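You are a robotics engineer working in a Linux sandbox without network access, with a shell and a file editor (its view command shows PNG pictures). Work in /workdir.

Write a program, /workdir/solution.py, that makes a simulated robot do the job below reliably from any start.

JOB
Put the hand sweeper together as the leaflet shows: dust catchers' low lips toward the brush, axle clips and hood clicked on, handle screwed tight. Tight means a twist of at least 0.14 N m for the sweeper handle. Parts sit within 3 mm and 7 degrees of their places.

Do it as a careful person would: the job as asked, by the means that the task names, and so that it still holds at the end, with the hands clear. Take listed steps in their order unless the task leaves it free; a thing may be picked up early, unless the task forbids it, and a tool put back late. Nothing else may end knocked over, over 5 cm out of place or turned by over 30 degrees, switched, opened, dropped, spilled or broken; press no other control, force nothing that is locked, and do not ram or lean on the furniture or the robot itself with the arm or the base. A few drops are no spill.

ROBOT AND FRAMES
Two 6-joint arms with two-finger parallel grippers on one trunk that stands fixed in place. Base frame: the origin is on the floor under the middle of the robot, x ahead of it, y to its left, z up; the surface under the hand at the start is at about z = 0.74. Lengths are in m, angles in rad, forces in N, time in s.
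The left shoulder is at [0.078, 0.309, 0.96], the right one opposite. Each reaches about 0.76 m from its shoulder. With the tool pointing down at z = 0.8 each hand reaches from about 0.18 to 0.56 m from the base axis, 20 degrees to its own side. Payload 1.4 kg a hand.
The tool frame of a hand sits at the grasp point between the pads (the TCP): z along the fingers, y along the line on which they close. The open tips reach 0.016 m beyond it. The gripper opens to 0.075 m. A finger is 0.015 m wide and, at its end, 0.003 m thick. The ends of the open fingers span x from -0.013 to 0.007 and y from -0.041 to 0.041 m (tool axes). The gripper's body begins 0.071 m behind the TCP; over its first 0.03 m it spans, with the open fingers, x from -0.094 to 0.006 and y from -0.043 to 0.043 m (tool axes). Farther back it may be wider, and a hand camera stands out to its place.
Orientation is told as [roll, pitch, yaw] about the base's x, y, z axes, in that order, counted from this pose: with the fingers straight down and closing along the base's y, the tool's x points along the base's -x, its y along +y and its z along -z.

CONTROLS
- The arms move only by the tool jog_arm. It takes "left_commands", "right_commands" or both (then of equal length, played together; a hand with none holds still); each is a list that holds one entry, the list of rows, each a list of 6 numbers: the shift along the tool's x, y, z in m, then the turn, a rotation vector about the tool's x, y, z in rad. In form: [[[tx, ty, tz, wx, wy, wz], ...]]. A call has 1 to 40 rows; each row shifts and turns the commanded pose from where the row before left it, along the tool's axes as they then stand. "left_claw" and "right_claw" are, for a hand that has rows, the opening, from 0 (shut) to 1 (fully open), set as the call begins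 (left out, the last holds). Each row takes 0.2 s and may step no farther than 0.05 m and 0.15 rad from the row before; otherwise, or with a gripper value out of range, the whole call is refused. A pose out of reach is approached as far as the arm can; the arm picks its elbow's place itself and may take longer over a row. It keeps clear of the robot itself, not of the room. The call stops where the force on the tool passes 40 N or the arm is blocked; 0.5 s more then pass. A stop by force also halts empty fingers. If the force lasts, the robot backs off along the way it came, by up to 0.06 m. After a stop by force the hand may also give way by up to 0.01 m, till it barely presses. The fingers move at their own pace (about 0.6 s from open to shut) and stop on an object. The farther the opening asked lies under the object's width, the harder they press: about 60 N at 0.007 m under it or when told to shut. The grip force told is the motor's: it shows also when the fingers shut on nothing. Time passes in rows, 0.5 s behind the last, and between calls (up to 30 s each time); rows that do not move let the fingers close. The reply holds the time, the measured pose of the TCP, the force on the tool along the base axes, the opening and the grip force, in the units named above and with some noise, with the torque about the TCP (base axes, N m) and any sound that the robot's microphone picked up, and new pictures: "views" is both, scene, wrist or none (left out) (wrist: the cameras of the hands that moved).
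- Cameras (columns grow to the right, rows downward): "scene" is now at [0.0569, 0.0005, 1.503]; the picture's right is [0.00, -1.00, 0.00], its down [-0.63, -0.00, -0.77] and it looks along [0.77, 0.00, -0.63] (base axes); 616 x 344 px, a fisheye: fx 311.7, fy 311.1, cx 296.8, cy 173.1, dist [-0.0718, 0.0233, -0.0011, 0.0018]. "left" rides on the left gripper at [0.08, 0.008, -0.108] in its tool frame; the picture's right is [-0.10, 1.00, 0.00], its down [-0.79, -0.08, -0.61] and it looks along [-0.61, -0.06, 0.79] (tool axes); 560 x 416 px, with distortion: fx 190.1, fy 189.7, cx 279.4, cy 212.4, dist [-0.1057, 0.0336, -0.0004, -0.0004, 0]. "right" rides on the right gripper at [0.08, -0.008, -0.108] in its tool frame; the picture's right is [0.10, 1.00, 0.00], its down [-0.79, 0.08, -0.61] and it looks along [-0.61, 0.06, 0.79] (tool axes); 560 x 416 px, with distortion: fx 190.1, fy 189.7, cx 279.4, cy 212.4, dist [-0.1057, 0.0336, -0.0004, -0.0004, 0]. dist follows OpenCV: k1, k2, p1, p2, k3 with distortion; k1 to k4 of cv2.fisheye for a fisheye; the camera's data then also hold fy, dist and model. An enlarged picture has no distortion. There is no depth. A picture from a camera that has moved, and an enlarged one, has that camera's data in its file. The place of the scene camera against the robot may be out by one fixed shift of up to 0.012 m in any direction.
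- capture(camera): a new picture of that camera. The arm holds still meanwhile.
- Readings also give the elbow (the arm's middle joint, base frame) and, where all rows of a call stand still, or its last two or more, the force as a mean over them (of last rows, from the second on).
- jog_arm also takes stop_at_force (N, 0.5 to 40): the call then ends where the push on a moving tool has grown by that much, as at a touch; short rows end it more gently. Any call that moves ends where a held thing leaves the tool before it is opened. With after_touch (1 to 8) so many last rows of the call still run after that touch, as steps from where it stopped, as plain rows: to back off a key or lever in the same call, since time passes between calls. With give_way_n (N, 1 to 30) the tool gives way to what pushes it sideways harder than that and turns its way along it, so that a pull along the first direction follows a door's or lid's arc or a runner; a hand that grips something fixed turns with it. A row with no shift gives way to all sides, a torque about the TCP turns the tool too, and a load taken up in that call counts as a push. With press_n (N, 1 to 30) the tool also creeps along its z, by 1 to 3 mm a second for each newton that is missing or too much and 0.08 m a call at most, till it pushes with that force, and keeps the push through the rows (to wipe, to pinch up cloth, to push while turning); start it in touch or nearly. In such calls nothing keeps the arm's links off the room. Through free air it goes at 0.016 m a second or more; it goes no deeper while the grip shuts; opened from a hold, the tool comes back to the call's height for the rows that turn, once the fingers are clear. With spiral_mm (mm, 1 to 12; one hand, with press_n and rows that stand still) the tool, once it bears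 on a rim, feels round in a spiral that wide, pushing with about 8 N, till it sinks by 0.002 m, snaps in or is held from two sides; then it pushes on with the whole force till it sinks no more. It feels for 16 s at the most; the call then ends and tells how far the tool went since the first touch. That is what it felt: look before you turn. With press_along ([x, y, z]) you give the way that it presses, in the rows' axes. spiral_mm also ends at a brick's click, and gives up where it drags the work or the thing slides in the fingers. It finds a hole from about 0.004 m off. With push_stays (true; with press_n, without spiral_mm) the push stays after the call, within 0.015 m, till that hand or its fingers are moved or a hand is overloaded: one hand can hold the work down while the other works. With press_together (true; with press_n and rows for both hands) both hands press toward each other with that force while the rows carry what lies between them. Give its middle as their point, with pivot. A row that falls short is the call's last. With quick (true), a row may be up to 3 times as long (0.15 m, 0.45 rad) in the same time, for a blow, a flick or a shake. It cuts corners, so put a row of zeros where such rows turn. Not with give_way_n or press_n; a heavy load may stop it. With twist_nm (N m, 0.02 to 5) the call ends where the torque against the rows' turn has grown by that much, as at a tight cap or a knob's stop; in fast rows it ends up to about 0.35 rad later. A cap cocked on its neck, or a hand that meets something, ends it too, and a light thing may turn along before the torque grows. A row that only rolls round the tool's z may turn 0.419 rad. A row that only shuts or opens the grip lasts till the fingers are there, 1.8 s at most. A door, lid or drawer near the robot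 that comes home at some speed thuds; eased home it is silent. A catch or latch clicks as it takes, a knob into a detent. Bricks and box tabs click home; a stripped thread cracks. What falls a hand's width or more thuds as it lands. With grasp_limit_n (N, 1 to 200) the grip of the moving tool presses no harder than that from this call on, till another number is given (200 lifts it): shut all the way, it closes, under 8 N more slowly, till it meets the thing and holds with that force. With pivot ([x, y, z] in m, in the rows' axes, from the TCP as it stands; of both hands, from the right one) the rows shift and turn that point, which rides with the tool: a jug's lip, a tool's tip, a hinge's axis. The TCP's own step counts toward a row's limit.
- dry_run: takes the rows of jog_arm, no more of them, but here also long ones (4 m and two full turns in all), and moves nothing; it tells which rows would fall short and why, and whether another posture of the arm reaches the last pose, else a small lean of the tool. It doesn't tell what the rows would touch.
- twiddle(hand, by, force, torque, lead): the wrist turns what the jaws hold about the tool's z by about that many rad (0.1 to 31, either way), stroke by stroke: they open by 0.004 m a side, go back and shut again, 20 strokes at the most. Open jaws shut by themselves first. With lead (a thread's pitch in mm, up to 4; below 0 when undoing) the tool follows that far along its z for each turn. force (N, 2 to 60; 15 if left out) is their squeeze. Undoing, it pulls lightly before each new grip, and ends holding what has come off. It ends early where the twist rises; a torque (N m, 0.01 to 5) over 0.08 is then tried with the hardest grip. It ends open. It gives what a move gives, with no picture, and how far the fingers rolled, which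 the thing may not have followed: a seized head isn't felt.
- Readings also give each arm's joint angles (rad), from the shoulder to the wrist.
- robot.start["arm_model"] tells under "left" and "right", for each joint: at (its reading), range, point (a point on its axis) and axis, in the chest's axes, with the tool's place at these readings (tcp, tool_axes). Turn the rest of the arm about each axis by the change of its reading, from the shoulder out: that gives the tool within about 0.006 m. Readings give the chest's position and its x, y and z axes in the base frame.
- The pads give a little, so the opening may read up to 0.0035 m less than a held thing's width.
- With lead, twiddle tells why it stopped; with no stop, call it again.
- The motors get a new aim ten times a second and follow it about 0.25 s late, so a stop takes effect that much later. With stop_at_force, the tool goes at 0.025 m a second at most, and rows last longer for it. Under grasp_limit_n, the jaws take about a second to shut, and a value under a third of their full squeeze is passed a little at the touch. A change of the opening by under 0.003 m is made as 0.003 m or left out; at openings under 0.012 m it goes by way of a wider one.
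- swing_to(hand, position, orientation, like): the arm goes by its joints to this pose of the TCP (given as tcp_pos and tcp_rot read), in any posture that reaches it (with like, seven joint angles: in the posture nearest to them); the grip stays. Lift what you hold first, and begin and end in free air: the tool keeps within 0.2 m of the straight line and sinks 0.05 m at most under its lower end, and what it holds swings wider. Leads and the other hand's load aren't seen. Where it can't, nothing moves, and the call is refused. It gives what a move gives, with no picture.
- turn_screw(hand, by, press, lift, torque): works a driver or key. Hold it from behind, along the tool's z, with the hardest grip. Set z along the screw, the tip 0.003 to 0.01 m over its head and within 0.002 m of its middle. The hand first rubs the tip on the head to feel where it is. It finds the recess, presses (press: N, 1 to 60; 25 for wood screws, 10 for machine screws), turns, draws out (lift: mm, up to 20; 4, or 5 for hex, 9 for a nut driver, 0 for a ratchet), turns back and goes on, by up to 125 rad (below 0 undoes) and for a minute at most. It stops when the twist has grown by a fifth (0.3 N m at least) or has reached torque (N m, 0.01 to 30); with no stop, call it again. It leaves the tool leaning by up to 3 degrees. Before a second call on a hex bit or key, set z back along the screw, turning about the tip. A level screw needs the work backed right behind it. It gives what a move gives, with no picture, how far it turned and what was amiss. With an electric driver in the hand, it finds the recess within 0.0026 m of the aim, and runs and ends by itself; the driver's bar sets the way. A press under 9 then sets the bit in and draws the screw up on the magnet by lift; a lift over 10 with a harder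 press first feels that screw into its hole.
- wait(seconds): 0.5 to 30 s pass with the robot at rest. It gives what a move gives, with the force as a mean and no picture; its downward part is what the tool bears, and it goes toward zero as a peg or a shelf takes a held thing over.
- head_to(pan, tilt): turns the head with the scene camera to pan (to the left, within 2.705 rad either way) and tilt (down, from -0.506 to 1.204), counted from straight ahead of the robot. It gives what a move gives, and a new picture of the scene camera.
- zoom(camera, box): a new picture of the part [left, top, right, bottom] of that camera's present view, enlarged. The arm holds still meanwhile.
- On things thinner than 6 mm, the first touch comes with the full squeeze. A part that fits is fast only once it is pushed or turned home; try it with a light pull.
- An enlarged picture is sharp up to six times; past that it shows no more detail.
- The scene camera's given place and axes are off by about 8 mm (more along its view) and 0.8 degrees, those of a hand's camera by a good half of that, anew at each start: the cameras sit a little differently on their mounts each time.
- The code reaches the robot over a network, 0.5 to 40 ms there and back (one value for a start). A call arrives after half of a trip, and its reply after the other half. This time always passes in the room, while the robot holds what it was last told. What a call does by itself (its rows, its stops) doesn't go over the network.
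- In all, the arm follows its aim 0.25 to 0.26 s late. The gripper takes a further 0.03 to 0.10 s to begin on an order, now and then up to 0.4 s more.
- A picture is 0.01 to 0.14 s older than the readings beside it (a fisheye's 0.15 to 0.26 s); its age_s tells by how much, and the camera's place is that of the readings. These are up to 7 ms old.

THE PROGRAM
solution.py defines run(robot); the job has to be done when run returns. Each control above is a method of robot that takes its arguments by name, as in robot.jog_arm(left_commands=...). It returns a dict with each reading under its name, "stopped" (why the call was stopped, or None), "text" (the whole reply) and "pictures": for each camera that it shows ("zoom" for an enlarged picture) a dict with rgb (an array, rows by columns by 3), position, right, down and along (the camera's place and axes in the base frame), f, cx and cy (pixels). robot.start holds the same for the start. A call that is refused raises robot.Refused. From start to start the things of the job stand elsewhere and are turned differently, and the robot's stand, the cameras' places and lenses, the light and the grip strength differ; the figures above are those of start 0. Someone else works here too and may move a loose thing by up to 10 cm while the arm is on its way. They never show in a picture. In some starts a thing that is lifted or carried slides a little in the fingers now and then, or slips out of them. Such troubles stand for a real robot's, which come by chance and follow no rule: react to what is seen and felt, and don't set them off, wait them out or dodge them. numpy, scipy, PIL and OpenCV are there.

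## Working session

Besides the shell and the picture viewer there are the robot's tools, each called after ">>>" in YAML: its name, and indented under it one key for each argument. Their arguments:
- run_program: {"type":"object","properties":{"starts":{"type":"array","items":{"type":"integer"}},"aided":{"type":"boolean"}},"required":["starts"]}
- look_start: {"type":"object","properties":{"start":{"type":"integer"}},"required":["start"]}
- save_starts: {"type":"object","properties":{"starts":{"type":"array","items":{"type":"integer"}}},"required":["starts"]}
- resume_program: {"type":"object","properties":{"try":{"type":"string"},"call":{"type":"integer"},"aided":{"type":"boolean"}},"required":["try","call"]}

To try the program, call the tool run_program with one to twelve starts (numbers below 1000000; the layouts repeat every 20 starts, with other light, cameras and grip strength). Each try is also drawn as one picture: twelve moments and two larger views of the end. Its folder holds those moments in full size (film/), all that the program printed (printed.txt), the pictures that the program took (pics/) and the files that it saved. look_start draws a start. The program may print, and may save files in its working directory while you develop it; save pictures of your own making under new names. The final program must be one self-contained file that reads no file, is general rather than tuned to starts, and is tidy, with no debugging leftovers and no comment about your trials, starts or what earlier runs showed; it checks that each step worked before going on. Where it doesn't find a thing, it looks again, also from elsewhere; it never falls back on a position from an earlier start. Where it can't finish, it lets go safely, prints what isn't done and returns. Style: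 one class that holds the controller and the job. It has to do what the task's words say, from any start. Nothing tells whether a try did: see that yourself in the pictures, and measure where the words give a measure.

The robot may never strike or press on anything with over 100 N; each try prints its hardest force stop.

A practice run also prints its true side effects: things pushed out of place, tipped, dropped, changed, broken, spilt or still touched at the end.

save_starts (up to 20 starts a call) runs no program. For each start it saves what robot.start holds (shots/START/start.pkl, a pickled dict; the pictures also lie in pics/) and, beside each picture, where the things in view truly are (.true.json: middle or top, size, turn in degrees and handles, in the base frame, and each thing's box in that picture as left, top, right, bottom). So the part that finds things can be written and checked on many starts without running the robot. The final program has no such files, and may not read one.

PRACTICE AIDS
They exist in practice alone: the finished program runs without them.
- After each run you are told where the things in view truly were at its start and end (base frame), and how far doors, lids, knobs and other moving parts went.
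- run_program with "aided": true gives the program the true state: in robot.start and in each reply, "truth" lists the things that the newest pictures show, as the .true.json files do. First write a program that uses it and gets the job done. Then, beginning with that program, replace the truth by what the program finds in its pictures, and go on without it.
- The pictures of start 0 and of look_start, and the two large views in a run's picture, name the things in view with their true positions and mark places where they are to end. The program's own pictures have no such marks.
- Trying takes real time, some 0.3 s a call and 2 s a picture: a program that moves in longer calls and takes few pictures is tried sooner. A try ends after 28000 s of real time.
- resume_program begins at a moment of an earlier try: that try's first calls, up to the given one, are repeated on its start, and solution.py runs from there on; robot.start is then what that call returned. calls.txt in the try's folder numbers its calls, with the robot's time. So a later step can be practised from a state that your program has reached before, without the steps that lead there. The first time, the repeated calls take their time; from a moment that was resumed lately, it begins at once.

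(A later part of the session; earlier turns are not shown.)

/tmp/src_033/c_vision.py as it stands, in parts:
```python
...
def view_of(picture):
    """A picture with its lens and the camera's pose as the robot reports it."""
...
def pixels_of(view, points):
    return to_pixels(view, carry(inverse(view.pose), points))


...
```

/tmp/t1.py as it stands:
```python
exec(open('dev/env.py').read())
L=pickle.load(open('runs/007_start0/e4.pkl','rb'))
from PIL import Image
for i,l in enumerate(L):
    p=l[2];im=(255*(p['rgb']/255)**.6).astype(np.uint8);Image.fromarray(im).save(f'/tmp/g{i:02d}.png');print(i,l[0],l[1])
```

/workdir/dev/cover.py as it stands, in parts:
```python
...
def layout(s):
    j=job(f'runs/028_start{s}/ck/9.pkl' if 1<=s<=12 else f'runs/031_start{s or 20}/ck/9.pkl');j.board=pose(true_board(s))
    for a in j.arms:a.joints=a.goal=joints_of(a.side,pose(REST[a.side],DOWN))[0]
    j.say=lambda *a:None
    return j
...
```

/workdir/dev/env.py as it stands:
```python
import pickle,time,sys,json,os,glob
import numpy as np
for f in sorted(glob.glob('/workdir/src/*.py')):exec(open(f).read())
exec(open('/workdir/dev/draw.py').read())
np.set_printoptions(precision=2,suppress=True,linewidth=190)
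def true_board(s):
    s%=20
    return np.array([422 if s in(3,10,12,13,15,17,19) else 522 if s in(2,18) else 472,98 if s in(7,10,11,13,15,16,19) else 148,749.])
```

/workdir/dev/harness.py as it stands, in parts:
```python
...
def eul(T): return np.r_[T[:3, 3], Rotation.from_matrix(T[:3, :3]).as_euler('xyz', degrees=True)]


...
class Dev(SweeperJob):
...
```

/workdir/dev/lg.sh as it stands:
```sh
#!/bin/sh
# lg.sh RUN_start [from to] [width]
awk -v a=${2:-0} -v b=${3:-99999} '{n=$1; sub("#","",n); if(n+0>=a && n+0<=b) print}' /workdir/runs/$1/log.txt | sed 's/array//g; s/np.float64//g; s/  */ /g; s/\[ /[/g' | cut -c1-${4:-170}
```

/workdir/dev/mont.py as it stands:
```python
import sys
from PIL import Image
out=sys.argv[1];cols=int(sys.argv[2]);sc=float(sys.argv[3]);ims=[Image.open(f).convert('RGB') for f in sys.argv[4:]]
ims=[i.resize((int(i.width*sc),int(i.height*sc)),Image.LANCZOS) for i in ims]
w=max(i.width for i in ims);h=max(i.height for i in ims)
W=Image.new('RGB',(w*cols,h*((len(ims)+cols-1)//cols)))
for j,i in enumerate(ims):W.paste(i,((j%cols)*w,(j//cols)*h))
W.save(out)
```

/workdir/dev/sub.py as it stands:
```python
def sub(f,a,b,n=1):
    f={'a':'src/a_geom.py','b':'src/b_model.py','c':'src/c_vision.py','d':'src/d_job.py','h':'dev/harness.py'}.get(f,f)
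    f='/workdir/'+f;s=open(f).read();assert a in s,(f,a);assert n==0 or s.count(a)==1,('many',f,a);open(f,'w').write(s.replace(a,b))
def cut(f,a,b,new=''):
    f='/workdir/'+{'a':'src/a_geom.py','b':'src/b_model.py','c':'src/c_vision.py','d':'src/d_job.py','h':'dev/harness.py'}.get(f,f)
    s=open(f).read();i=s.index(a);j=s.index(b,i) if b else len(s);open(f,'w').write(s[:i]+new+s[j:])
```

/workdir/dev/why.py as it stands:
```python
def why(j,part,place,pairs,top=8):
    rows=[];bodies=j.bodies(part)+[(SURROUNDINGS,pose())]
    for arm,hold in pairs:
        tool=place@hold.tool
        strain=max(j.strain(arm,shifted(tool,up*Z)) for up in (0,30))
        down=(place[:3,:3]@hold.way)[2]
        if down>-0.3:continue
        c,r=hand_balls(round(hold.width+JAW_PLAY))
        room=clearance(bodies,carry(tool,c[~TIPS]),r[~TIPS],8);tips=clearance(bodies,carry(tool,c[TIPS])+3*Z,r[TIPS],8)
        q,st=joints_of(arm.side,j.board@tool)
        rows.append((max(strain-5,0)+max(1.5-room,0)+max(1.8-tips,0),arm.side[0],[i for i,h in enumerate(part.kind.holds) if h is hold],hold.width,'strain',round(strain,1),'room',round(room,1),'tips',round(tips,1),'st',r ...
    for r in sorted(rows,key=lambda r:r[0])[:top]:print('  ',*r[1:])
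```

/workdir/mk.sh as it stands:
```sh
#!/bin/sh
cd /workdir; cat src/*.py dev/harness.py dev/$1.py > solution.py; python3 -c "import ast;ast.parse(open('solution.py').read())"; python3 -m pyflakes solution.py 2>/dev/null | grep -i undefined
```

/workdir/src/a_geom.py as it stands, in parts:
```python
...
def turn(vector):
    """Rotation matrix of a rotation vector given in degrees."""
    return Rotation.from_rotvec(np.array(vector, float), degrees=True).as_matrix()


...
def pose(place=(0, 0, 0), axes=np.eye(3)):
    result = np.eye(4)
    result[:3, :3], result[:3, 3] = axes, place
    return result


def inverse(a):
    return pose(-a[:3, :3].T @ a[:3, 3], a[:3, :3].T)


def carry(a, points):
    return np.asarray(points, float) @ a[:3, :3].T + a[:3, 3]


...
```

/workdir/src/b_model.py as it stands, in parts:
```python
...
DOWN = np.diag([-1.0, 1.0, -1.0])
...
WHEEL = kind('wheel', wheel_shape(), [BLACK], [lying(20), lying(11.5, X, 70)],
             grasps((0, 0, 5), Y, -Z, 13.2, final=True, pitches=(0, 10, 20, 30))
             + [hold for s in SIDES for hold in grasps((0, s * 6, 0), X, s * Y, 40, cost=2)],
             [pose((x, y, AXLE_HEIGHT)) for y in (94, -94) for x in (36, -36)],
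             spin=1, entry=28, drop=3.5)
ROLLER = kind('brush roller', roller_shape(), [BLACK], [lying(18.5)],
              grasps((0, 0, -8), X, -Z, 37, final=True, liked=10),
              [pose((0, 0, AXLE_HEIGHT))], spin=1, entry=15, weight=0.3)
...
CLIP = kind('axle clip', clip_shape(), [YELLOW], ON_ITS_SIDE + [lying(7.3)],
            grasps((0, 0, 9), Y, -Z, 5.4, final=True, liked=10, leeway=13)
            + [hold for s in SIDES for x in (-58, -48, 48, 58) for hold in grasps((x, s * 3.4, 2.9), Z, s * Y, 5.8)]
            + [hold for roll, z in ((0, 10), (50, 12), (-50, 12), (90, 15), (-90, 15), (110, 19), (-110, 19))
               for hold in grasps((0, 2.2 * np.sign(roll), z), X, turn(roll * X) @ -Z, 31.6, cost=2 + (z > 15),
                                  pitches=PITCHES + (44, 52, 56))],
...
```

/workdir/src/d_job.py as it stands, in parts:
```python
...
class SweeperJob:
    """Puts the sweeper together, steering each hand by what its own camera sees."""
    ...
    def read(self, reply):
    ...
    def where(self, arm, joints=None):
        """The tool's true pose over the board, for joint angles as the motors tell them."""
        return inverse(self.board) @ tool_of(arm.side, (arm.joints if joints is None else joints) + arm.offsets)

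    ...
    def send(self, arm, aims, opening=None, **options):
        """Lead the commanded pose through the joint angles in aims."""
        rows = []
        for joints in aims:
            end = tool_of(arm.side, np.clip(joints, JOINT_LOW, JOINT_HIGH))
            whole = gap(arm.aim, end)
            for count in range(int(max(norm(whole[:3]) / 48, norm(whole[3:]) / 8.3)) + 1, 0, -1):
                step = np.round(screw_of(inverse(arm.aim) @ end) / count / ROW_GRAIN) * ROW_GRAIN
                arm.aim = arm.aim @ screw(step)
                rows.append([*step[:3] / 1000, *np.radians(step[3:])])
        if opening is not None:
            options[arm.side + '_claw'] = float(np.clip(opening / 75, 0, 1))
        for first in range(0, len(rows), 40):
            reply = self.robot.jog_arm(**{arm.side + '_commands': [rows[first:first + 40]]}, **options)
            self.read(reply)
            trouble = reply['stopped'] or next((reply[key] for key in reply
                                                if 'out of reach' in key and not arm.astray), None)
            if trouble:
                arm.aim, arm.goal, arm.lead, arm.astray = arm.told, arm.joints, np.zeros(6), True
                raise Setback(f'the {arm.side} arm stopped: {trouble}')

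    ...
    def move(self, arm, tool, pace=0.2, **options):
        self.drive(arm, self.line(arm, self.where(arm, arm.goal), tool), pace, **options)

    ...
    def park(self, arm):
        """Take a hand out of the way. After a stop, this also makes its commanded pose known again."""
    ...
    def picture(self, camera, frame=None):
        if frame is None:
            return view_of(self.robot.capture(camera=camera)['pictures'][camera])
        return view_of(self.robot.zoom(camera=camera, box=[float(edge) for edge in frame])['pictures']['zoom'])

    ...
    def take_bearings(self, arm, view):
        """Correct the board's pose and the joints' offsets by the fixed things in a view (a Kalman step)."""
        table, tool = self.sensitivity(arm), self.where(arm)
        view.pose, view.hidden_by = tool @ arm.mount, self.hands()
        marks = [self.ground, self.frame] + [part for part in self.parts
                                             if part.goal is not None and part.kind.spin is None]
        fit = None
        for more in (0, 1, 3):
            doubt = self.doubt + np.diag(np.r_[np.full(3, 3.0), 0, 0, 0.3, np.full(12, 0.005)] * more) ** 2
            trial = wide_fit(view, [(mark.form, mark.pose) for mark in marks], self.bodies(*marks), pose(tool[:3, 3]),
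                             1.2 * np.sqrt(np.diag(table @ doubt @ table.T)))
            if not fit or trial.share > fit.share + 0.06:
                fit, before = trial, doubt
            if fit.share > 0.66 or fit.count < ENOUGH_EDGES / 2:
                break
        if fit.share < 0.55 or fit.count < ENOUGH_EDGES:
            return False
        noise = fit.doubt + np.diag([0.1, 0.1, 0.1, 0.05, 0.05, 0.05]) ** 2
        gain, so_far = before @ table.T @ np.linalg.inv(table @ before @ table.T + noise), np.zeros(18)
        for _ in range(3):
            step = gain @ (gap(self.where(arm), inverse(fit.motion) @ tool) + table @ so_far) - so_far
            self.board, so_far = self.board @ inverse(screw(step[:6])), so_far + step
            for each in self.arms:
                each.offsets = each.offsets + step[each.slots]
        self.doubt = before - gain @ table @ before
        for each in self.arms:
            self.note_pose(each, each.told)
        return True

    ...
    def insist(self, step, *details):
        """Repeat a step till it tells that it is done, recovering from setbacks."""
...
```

```bash
cd /workdir; cat > /tmp/ed.py <<'E'
exec(open('/workdir/dev/sub.py').read())
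sub('d','''                arm.aim, arm.goal, arm.lead, arm.astray = arm.told, arm.joints, np.zeros(6), True
''','''                for each in self.arms:
                    each.aim, each.goal, each.lead, each.astray = each.told, each.joints, np.zeros(6), True
''')
E
python3 /tmp/ed.py; ./mk.sh t1; cat > /tmp/t.py <<'E'
import sys;sys.argv=['x','lib']
exec(open('/workdir/dev/cover.py').read())
for s in (2,8,18):
    j=layout(s)
    for p in j.parts:
        if p.kind in (WHEEL,ROLLER):p.pose=None
    ps=sorted([p for p in j.parts if p.kind is CLIP],key=lambda p:-p.pose[0,3]);p=ps[0]
    print(s,eul(p.pose),'tab dir',p.pose[:3,2],'other',eul(ps[1].pose));ps[1].pose=None
    why(j,p,p.pose,[(a,h) for a in j.arms for h in CLIP.holds],6)
E
python3 /tmp/t.py; dev/lg.sh 037_start38 183 290 200 | grep -v "look" | cut -c1-200 | head -50
```

```text
2 [ 149.75 -237.69    5.23  -96.49   -0.02  102.21] tab dir [-0.97 -0.21 -0.11] other [  51.77 -216.19    5.12  -57.71    0.39   65.55]
   r [261] 31.6 strain 5.1 room 4.5 tips 4.2 st 506 [ 0.3  1.3  0.4  0.8 -0.1 -0.1]
   r [262] 31.6 strain 7.4 room 8 tips 4.3 st 522 [ 0.3  1.4  0.2  1.  -0.1 -0.1]
   r [215] 31.6 strain 4.1 room -0.9 tips 3.9 st 498 [ 0.3  1.3  0.5  0.7 -0.1 -0.1]
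   r [260] 31.6 strain 9.7 room 7.8 tips 4.5 st 539 [ 0.3  1.4  0.2  1.1 -0.1 -0.1]
   r [214] 31.6 strain 9.8 room 7.2 tips 3.7 st 540 [ 0.3  1.4  0.2  1.1 -0.1 -0.1]
   r [166] 31.6 strain 9.5 room 8 tips 0.5 st 538 [ 0.3  1.4  0.2  1.1 -0.1 -0.1]
8 [ 136.47 -112.56    5.2    96.44   -0.03   82.08] tab dir [ 0.98 -0.14 -0.11] other [  97.65 -275.51    5.74  -54.84   -0.22  135.23]
   l [240] 31.6 strain 3.2 room 7.1 tips 4.5 st 491 [-0.5  1.2  0.6  0.7  0.2  0.3]
   l [238] 31.6 strain 5.3 room 5.6 tips 4.6 st 507 [-0.5  1.3  0.4  0.9  0.2  0.3]
   l [280] 31.6 strain 5.4 room 4.7 tips 2.5 st 508 [-0.5  1.3  0.4  0.9  0.2  0.3]
   r [111] 5.8 strain 8.4 room 3.5 tips 3.1 st 531 [0.3 1.4 0.2 1.1 0.8 0.9]
   r [95] 5.8 strain 7.9 room -0.1 tips 3.1 st 527 [0.3 1.4 0.2 1.1 0.8 0.9]
   l [239] 31.6 strain 1.1 room -3.4 tips 4.5 st 476 [-0.5  1.1  0.8  0.5  0.2  0.3]
18 [ 152.88 -193.14    5.25   96.55    0.07   98.34] tab dir [ 0.98  0.14 -0.11] other [  85.8  -245.4     7.38    0.01   -0.01   90.03]
   r [241] 31.6 strain 6.4 room 8 tips 5.5 st 517 [ 0.4  1.4  0.2  0.7 -0.2 -0.2]
   r [242] 31.6 strain 4.5 room -0.9 tips 5.9 st 503 [ 0.4  1.4  0.4  0.5 -0.2 -0.2]
   r [281] 31.6 strain 7.5 room 7.2 tips 4.5 st 525 [ 0.4  1.4  0.2  0.7 -0.2 -0.2]
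   r [239] 31.6 strain 8.4 room 3.9 tips 5.1 st 531 [ 0.4  1.4  0.2  0.8 -0.2 -0.2]
   l [241] 31.6 strain 14.8 room 8 tips 5.5 st 579 [-0.6  1.4  0.2  0.8  0.5  0.6]
   r [282] 31.6 strain 2.8 room -8.8 tips 5.6 st 491 [ 0.4  1.3  0.6  0.3 -0.2 -0.2]
#183 t266 pressed [[-4.0, 0.0, 12.0], [-1.0, -0.0, 18.0], [1.0, 0.0, 0.0]] [0.53 81.98 29. -0.42 -1.16 -179.92]
#183 t266 SUNK axle clip l 18 from [0.3 -0. 20.7 0. 0.3 0. ] to [0.5 1. 1. 0.4 1.2 0.1] push 0 [[2.1, 0.3, 0.0], [1.8, 0.3, 1.2], [0.0, 0.4, -0.4], [0.1, 0.2, -0.2], [1.0, 0.4, 3.0]]
#183 t266 LET GO at [0.53 81.98 29. -0.42 -1.16 -179.92] F [0.7 0.3 0.2]
#186 t270 == checkpoint axle clip
#186 t270 plan axle clip (33.7, 'right', 'pull', ([152.94, -193.1 , 5.2 , 96.56, 0.06, 98.27])) cpu 0.2
#186 t270 PULL right axle clip [152.94 -193.1 5.2 96.56 0.06 98.27] tool [52. -0. -67.98] [-45. 0. 0.]
#190 t279 find axle clip [(0.91, 157), (0.44, 161), (0.45, 162), (0.89, 155), (0.42, 160)] [154.47 -193.11 5.78 109.49 0.15 101. ]
#190 t279 SETBACK the axle clip lies otherwise than it seemed
#190 t279 == checkpoint recover
#192 t285 plan axle clip (33.7, 'right', 'pull', ([154.47, -193.11, 5.78, 109.49, 0.15, 101. ])) cpu 0.1
#192 t285 PULL right axle clip [154.47 -193.11 5.78 109.49 0.15 101. ] tool [52. -0. -68.03] [-10.26 28.19 0. ]
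#195 t290 find axle clip [(0.91, 154), (0.45, 162), (0.91, 154), (0.41, 160)] [154.47 -193.14 5.93 109.6 0.08 101.04]
#198 t292 refit axle clip [(0.93, 139)] [154.39 -193.13 5.98 109.67 0.24 100.9 ] by [-0.08 0.02 0.05 -0.16 0.04 -0.14]
#203 t299 find axle clip [(0.72, 122), (0.49, 212), (0.44, 220), (0.58, 111), (0.45, 184), (0.31, 92), (0.96, 115), (0.53, 133), (0.46, 119), (0.48, 114), (0.44, 175), (0.38, 114), (0.23, 104), (0.35,
#203 t299 plan axle clip (33.9, 'right', 'pull', ([157.21, -188.33, 7.06, 121.68, -2.74, 104.43])) cpu 0.1
#203 t299 PULL right axle clip [157.21 -188.33 7.06 121.68 -2.74 104.43] tool [52. -0. -67.7] [-10.26 28.19 0. ]
#206 t303 find axle clip [(0.96, 149), (0.52, 173), (0.95, 149), (0.51, 176)] [157.39 -188.77 7.28 121.76 -3.32 105.07]
#209 t305 refit axle clip [(0.94, 141)] [156.82 -188.42 7.49 121.71 -3.42 105.18] by [-0.57 0.35 0.21 0.11 -0.03 0.11]
#214 t312 find axle clip [(0.63, 140), (0.41, 225), (0.31, 222), (0.77, 115), (0.43, 176), (0.31, 91), (0.61, 140), (0.36, 193), (0.39, 124), (0.93, 110), (0.52, 133), (0.45, 111), (0.07, 72), (0.16, 
#214 t312 plan axle clip (34.3, 'right', 'pull', ([158.65, -185.51, 6.19, 121.92, -2.26, 104.34])) cpu 0.1
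#214 t312 PULL right axle clip [158.65 -185.51 6.19 121.92 -2.26 104.34] tool [52. 0. -67.56] [-45. 0. 0.]
#217 t317 find axle clip [(0.95, 153), (0.53, 178), (0.95, 153), (0.51, 178)] [157.43 -185.64 7.48 122.28 -2.24 104.41]
#220 t319 refit axle clip [(0.95, 140)] [157.26 -185.78 7.54 122.34 -2.24 104.41] by [-0.17 -0.14 0.05 -0.02 0.06 0. ]
#222 t323 SETBACK the fingers do not get down to the axle clip
#222 t323 == checkpoint recover
#224 t329 plan axle clip (34.1, 'right', 'pull', ([157.26, -185.78, 7.54, 122.34, -2.24, 104.41])) cpu 0.1
#224 t329 PULL right axle clip [157.26 -185.78 7.54 122.34 -2.24 104.41] tool [52. 0. -67.53] [-10.26 28.19 0. ]
#227 t334 find axle clip [(0.98, 145), (0.53, 174), (0.98, 145), (0.51, 173)] [158.32 -185.46 7.78 122.26 -2.35 104.62]
#230 t335 refit axle clip [(0.93, 123)] [157.32 -185.47 7.65 122.17 -2.3 104.76] by [-1. -0. -0.13 -0.03 -0.1 0.14]
#232 t339 SETBACK the fingers do not get down to the axle clip
#232 t339 == checkpoint recover
#234 t345 plan axle clip (34.2, 'right', 'pull', ([157.32, -185.47, 7.65, 122.17, -2.3 , 104.76])) cpu 0.1
#234 t345 PULL right axle clip [157.32 -185.47 7.65 122.17 -2.3 104.76] tool [52. 0. -67.52] [-10.26 28.19 0. ]
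#237 t350 find axle clip [(0.94, 150), (0.51, 170), (0.94, 150), (0.49, 171)] [157.28 -185.67 7.67 122.56 -2.12 104.65]
#240 t351 refit axle clip [(0.94, 128)] [157.09 -185.74 8.04 122.61 -1.84 104.56] by [-0.19 -0.07 0.37 -0.28 -0.02 -0.08]
#245 t358 find axle clip [(0.66, 133), (0.31, 214), (0.32, 216), (0.52, 89), (0.34, 149), (0.31, 91), (0.96, 114), (0.51, 131), (0.46, 112), (0.56, 140), (0.37, 183), (0.38, 119), (0.06, 56), (0.27, 8
#245 t358 plan axle clip (34.4, 'right', 'pull', ([158.56, -184.23, 7.03, 121.92, -1.49, 106.1 ])) cpu 0.1
#245 t358 PULL right axle clip [158.56 -184.23 7.03 121.92 -1.49 106.1 ] tool [-52. 0. 132.53] [-10.26 28.19 0. ]
#248 t372 find axle clip [(0.97, 162), (0.38, 180), (0.96, 162), (0.38, 180)] [158.43 -183.92 6.68 122.18 -1.96 106.56]
#251 t374 refit axle clip [(0.94, 134)] [157.43 -180.87 7.28 122.03 -1.85 106.86] by [-1. 3.05 0.6 -0.06 -0.17 0.29]
#254 t376 refit axle clip [(0.96, 138)] [157.01 -180.19 7.71 121.8 -1.89 106.97] by [-0.42 0.68 0.43 0.1 -0.21 0.1 ]
#256 t379 SETBACK the fingers do not get down to the axle clip
#256 t379 == checkpoint recover
#258 t388 plan axle clip (34.4, 'right', 'pull', ([157.01, -180.19, 7.71, 121.8 , -1.89, 106.97])) cpu 0.1
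#258 t388 PULL right axle clip [157.01 -180.19 7.71 121.8 -1.89 106.97] tool [-52. 0. 132.91] [-10.26 -28.19 0. ]
#260 t394 find axle clip [(0.96, 141), (0.38, 164), (0.39, 163), (0.96, 141), (0.39, 163)] [158.76 -183.8 6.74 122.28 -1.84 107.21]
#262 t397 refit axle clip [(0.94, 135)] [158.61 -182.68 7. 121.95 -1.74 107.3 ] by [-0.15 1.13 0.26 0. -0.34 0.09]
#264 t398 refit axle clip [(0.97, 139)] [158.54 -182.68 7.14 121.94 -1.77 107.28] by [-0.07 -0. 0.15 0.03 -0. -0.02]
#266 t401 SETBACK the fingers do not get down to the axle clip
#266 t401 == checkpoint recover
```

```bash
cd /workdir; ls runs/037_start38/ov | awk -F. '$2=="jpg" && $1>=185 && $1<=256' | tr '\n' ' '; python3 dev/mont.py /tmp/m.jpg 3 0.62 $(ls runs/037_start38/ov/*.jpg | awk -F'[/.]' '$4>=186 && $4<=232' | head -12)
```

```text
0189.jpg 0194.jpg 0197.jpg 0203.jpg 0205.jpg 0208.jpg 0214.jpg 0216.jpg 0219.jpg 0226.jpg 0229.jpg 0236.jpg 0239.jpg 0245.jpg 0248.jpg 0250.jpg 0253.jpg 
```

View /tmp/m.jpg

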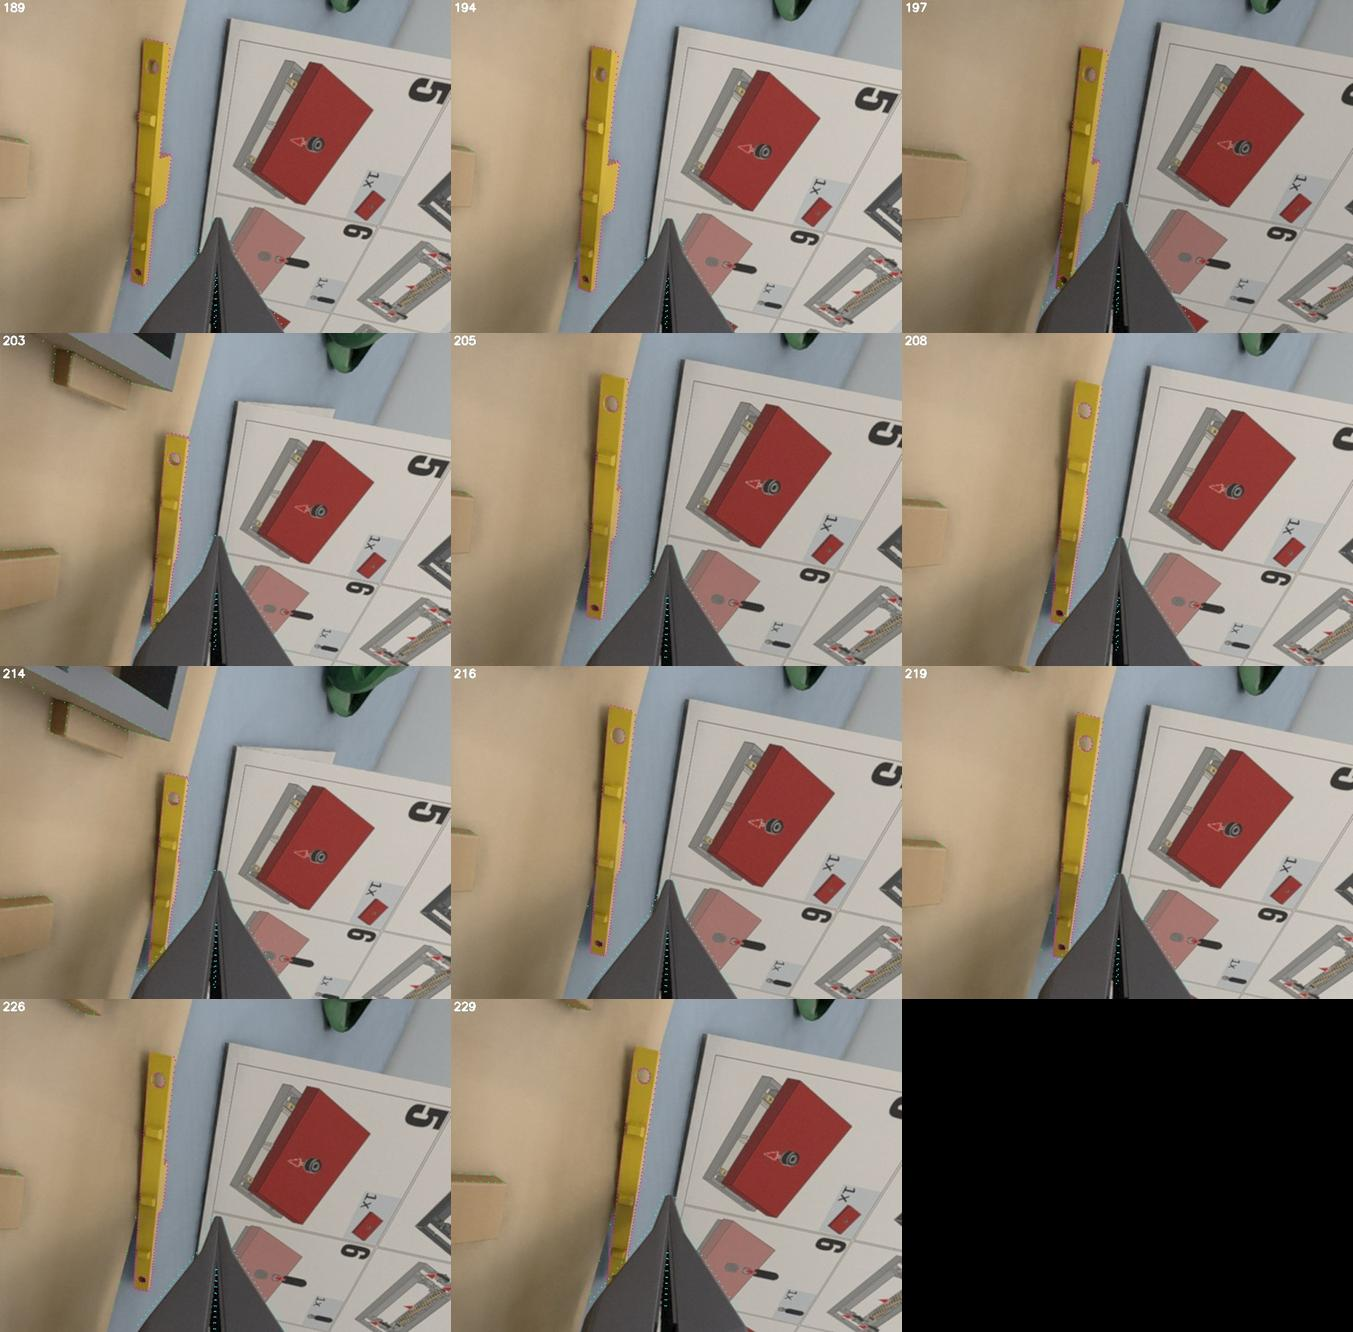

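```bash
cd /workdir; cat > dev/t3.py <<'E'
def run(robot):
    j=Dev(robot);a=j.left
    j.insist(j.get_ready)
    j.park(j.right);j.park(a)
    for k,(P,R) in enumerate((((420,120,1050),turn(-30*Y)@turn(90*Z)@DOWN),((450,60,1020),turn(-50*X)@turn(-20*Y)@DOWN))):
        j.move(a,inverse(j.board)@pose(P,R),1)
        whole=view_of(j.robot.head_to(pan=0.25,tilt=0.9)['pictures']['scene']);whole.pose=inverse(j.board)@whole.told
        m=pixels_of(whole,[carry(j.where(a),(30,0,-70))])[0]
        v=SweeperJob.picture(j,'scene',np.r_[m-75,m+75]);v.pose=inverse(j.board)@v.told
        pickle.dump((v,j.where(a),a.opening),open(f'hand{k}.pkl','wb'))
E
./mk.sh t3; echo
```

```text
(no output)
```

>>> run_program:
  starts: [3]
  aided: true

```text
start 3: the program ran to its end; ended at 49 s after 21 calls; force stops 0; side effects: none; picture: runs/043_start3/film.png
truly, at the start (base frame, m): brush roller middle [0.302, -0.117, 0.769], turned 0.0 degrees; sweeper wheel middle [0.312, 0.238, 0.769], turned 0.0 degrees; sweeper wheel middle [0.312, 0.178, 0.769], turned 0.0 degrees; sweeper wheel middle [0.312, 0.118, 0.769], turned 0.0 degrees; sweeper wheel middle [0.312, 0.058, 0.769], turned 0.0 degrees; brush comb middle [0.367, -0.117, 0.769], turned -90.0 degrees; brush comb middle [0.407, -0.117, 0.769], turned -90.0 degrees; dust catcher middle [0.3, 0.423, 0.772], turned -90.0 degrees; dust catcher middle [0.372, 0.423, 0.772], turned -90.0 degrees; axle clip middle [0.565, 0.071, 0.753], turned 176.0 degrees; axle clip middle [0.557, -0.122, 0.753], turned 26.0 degrees; sweeper hood middle [0.494, 0.423, 0.777], turned -90.0 degrees; sweeper handle middle [0.547, -0.217, 0.82], turned -90.0 degrees; sweeper work board middle [0.422, 0.148, 0.756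], turned -90.0 degrees; sweeper frame middle [0.462, 0.148, 0.766], turned -90.0 degrees
truly, at the end (base frame, m): brush roller middle [0.302, -0.117, 0.769], turned 0.0 degrees; sweeper wheel middle [0.312, 0.238, 0.769], turned 0.0 degrees; sweeper wheel middle [0.312, 0.178, 0.769], turned 0.0 degrees; sweeper wheel middle [0.312, 0.118, 0.769], turned 0.0 degrees; sweeper wheel middle [0.312, 0.058, 0.769], turned 0.0 degrees; brush comb middle [0.367, -0.117, 0.769], turned -90.0 degrees; brush comb middle [0.407, -0.117, 0.769], turned -90.0 degrees; dust catcher middle [0.3, 0.423, 0.772], turned -90.0 degrees; dust catcher middle [0.372, 0.423, 0.772], turned -90.0 degrees; axle clip middle [0.565, 0.071, 0.753], turned 176.0 degrees; axle clip middle [0.557, -0.122, 0.753], turned 26.0 degrees; sweeper hood middle [0.494, 0.423, 0.777], turned -90.0 degrees; sweeper handle middle [0.547, -0.217, 0.82], turned -90.0 degrees; sweeper frame middle [0.462, 0.148, 0.766], turned -90.0 degrees; sweeper work board middle [0.422, 0.148, 0.756], turned -90.0 degrees; hand sweeper leaflet middle [0.726, -0.119, 0.873], turned -90.0 degrees
```

```bash
cd /workdir; ls; wc -l src/*.py dev/*.py; cat mk.sh; cat dev/t1.py; cat dev/t3.py
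```

```text
dev
mk.sh
pics
runs
shots
solution.py
src
start0
   178 src/a_geom.py
   309 src/b_model.py
   351 src/c_vision.py
   896 src/d_job.py
    61 dev/base.py
    36 dev/body.py
    48 dev/bundle.py
    26 dev/ca.py
    29 dev/cams.py
    39 dev/cover.py
    48 dev/ctl.py
    11 dev/draw.py
    25 dev/e1.py
    36 dev/e2.py
    35 dev/e3.py
    22 dev/e4.py
     8 dev/env.py
    23 dev/gy.py
   193 dev/harness.py
    60 dev/hbundle.py
     8 dev/mont.py
    24 dev/ms.py
    36 dev/off.py
    13 dev/plot.py
    69 dev/pmodel.py
    14 dev/rect.py
    18 dev/res.py
    27 dev/shapefit.py
     6 dev/sub.py
     2 dev/t1.py
     7 dev/t2.py
    10 dev/t3.py
    21 dev/t4.py
    21 dev/t5.py
    25 dev/t6.py
    21 dev/t7.py
    16 dev/tiletest.py
     6 dev/tr2.py
     8 dev/tr3.py
     6 dev/trace.py
    12 dev/why.py
    13 dev/x1.py
  2817 total
#!/bin/sh
cd /workdir; cat src/*.py dev/harness.py dev/$1.py > solution.py; python3 -c "import ast;ast.parse(open('solution.py').read())"; python3 -m pyflakes solution.py 2>/dev/null | grep -i undefined
def run(robot):
    j=Dev(robot);j.guarded(j.run)
def run(robot):
    j=Dev(robot);a=j.left
    j.insist(j.get_ready)
    j.park(j.right);j.park(a)
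    for k,(P,R) in enumerate((((420,120,1050),turn(-30*Y)@turn(90*Z)@DOWN),((450,60,1020),turn(-50*X)@turn(-20*Y)@DOWN))):
        j.move(a,inverse(j.board)@pose(P,R),1)
        whole=view_of(j.robot.head_to(pan=0.25,tilt=0.9)['pictures']['scene']);whole.pose=inverse(j.board)@whole.told
        m=pixels_of(whole,[carry(j.where(a),(30,0,-70))])[0]
        v=SweeperJob.picture(j,'scene',np.r_[m-75,m+75]);v.pose=inverse(j.board)@v.told
        pickle.dump((v,j.where(a),a.opening),open(f'hand{k}.pkl','wb'))
```

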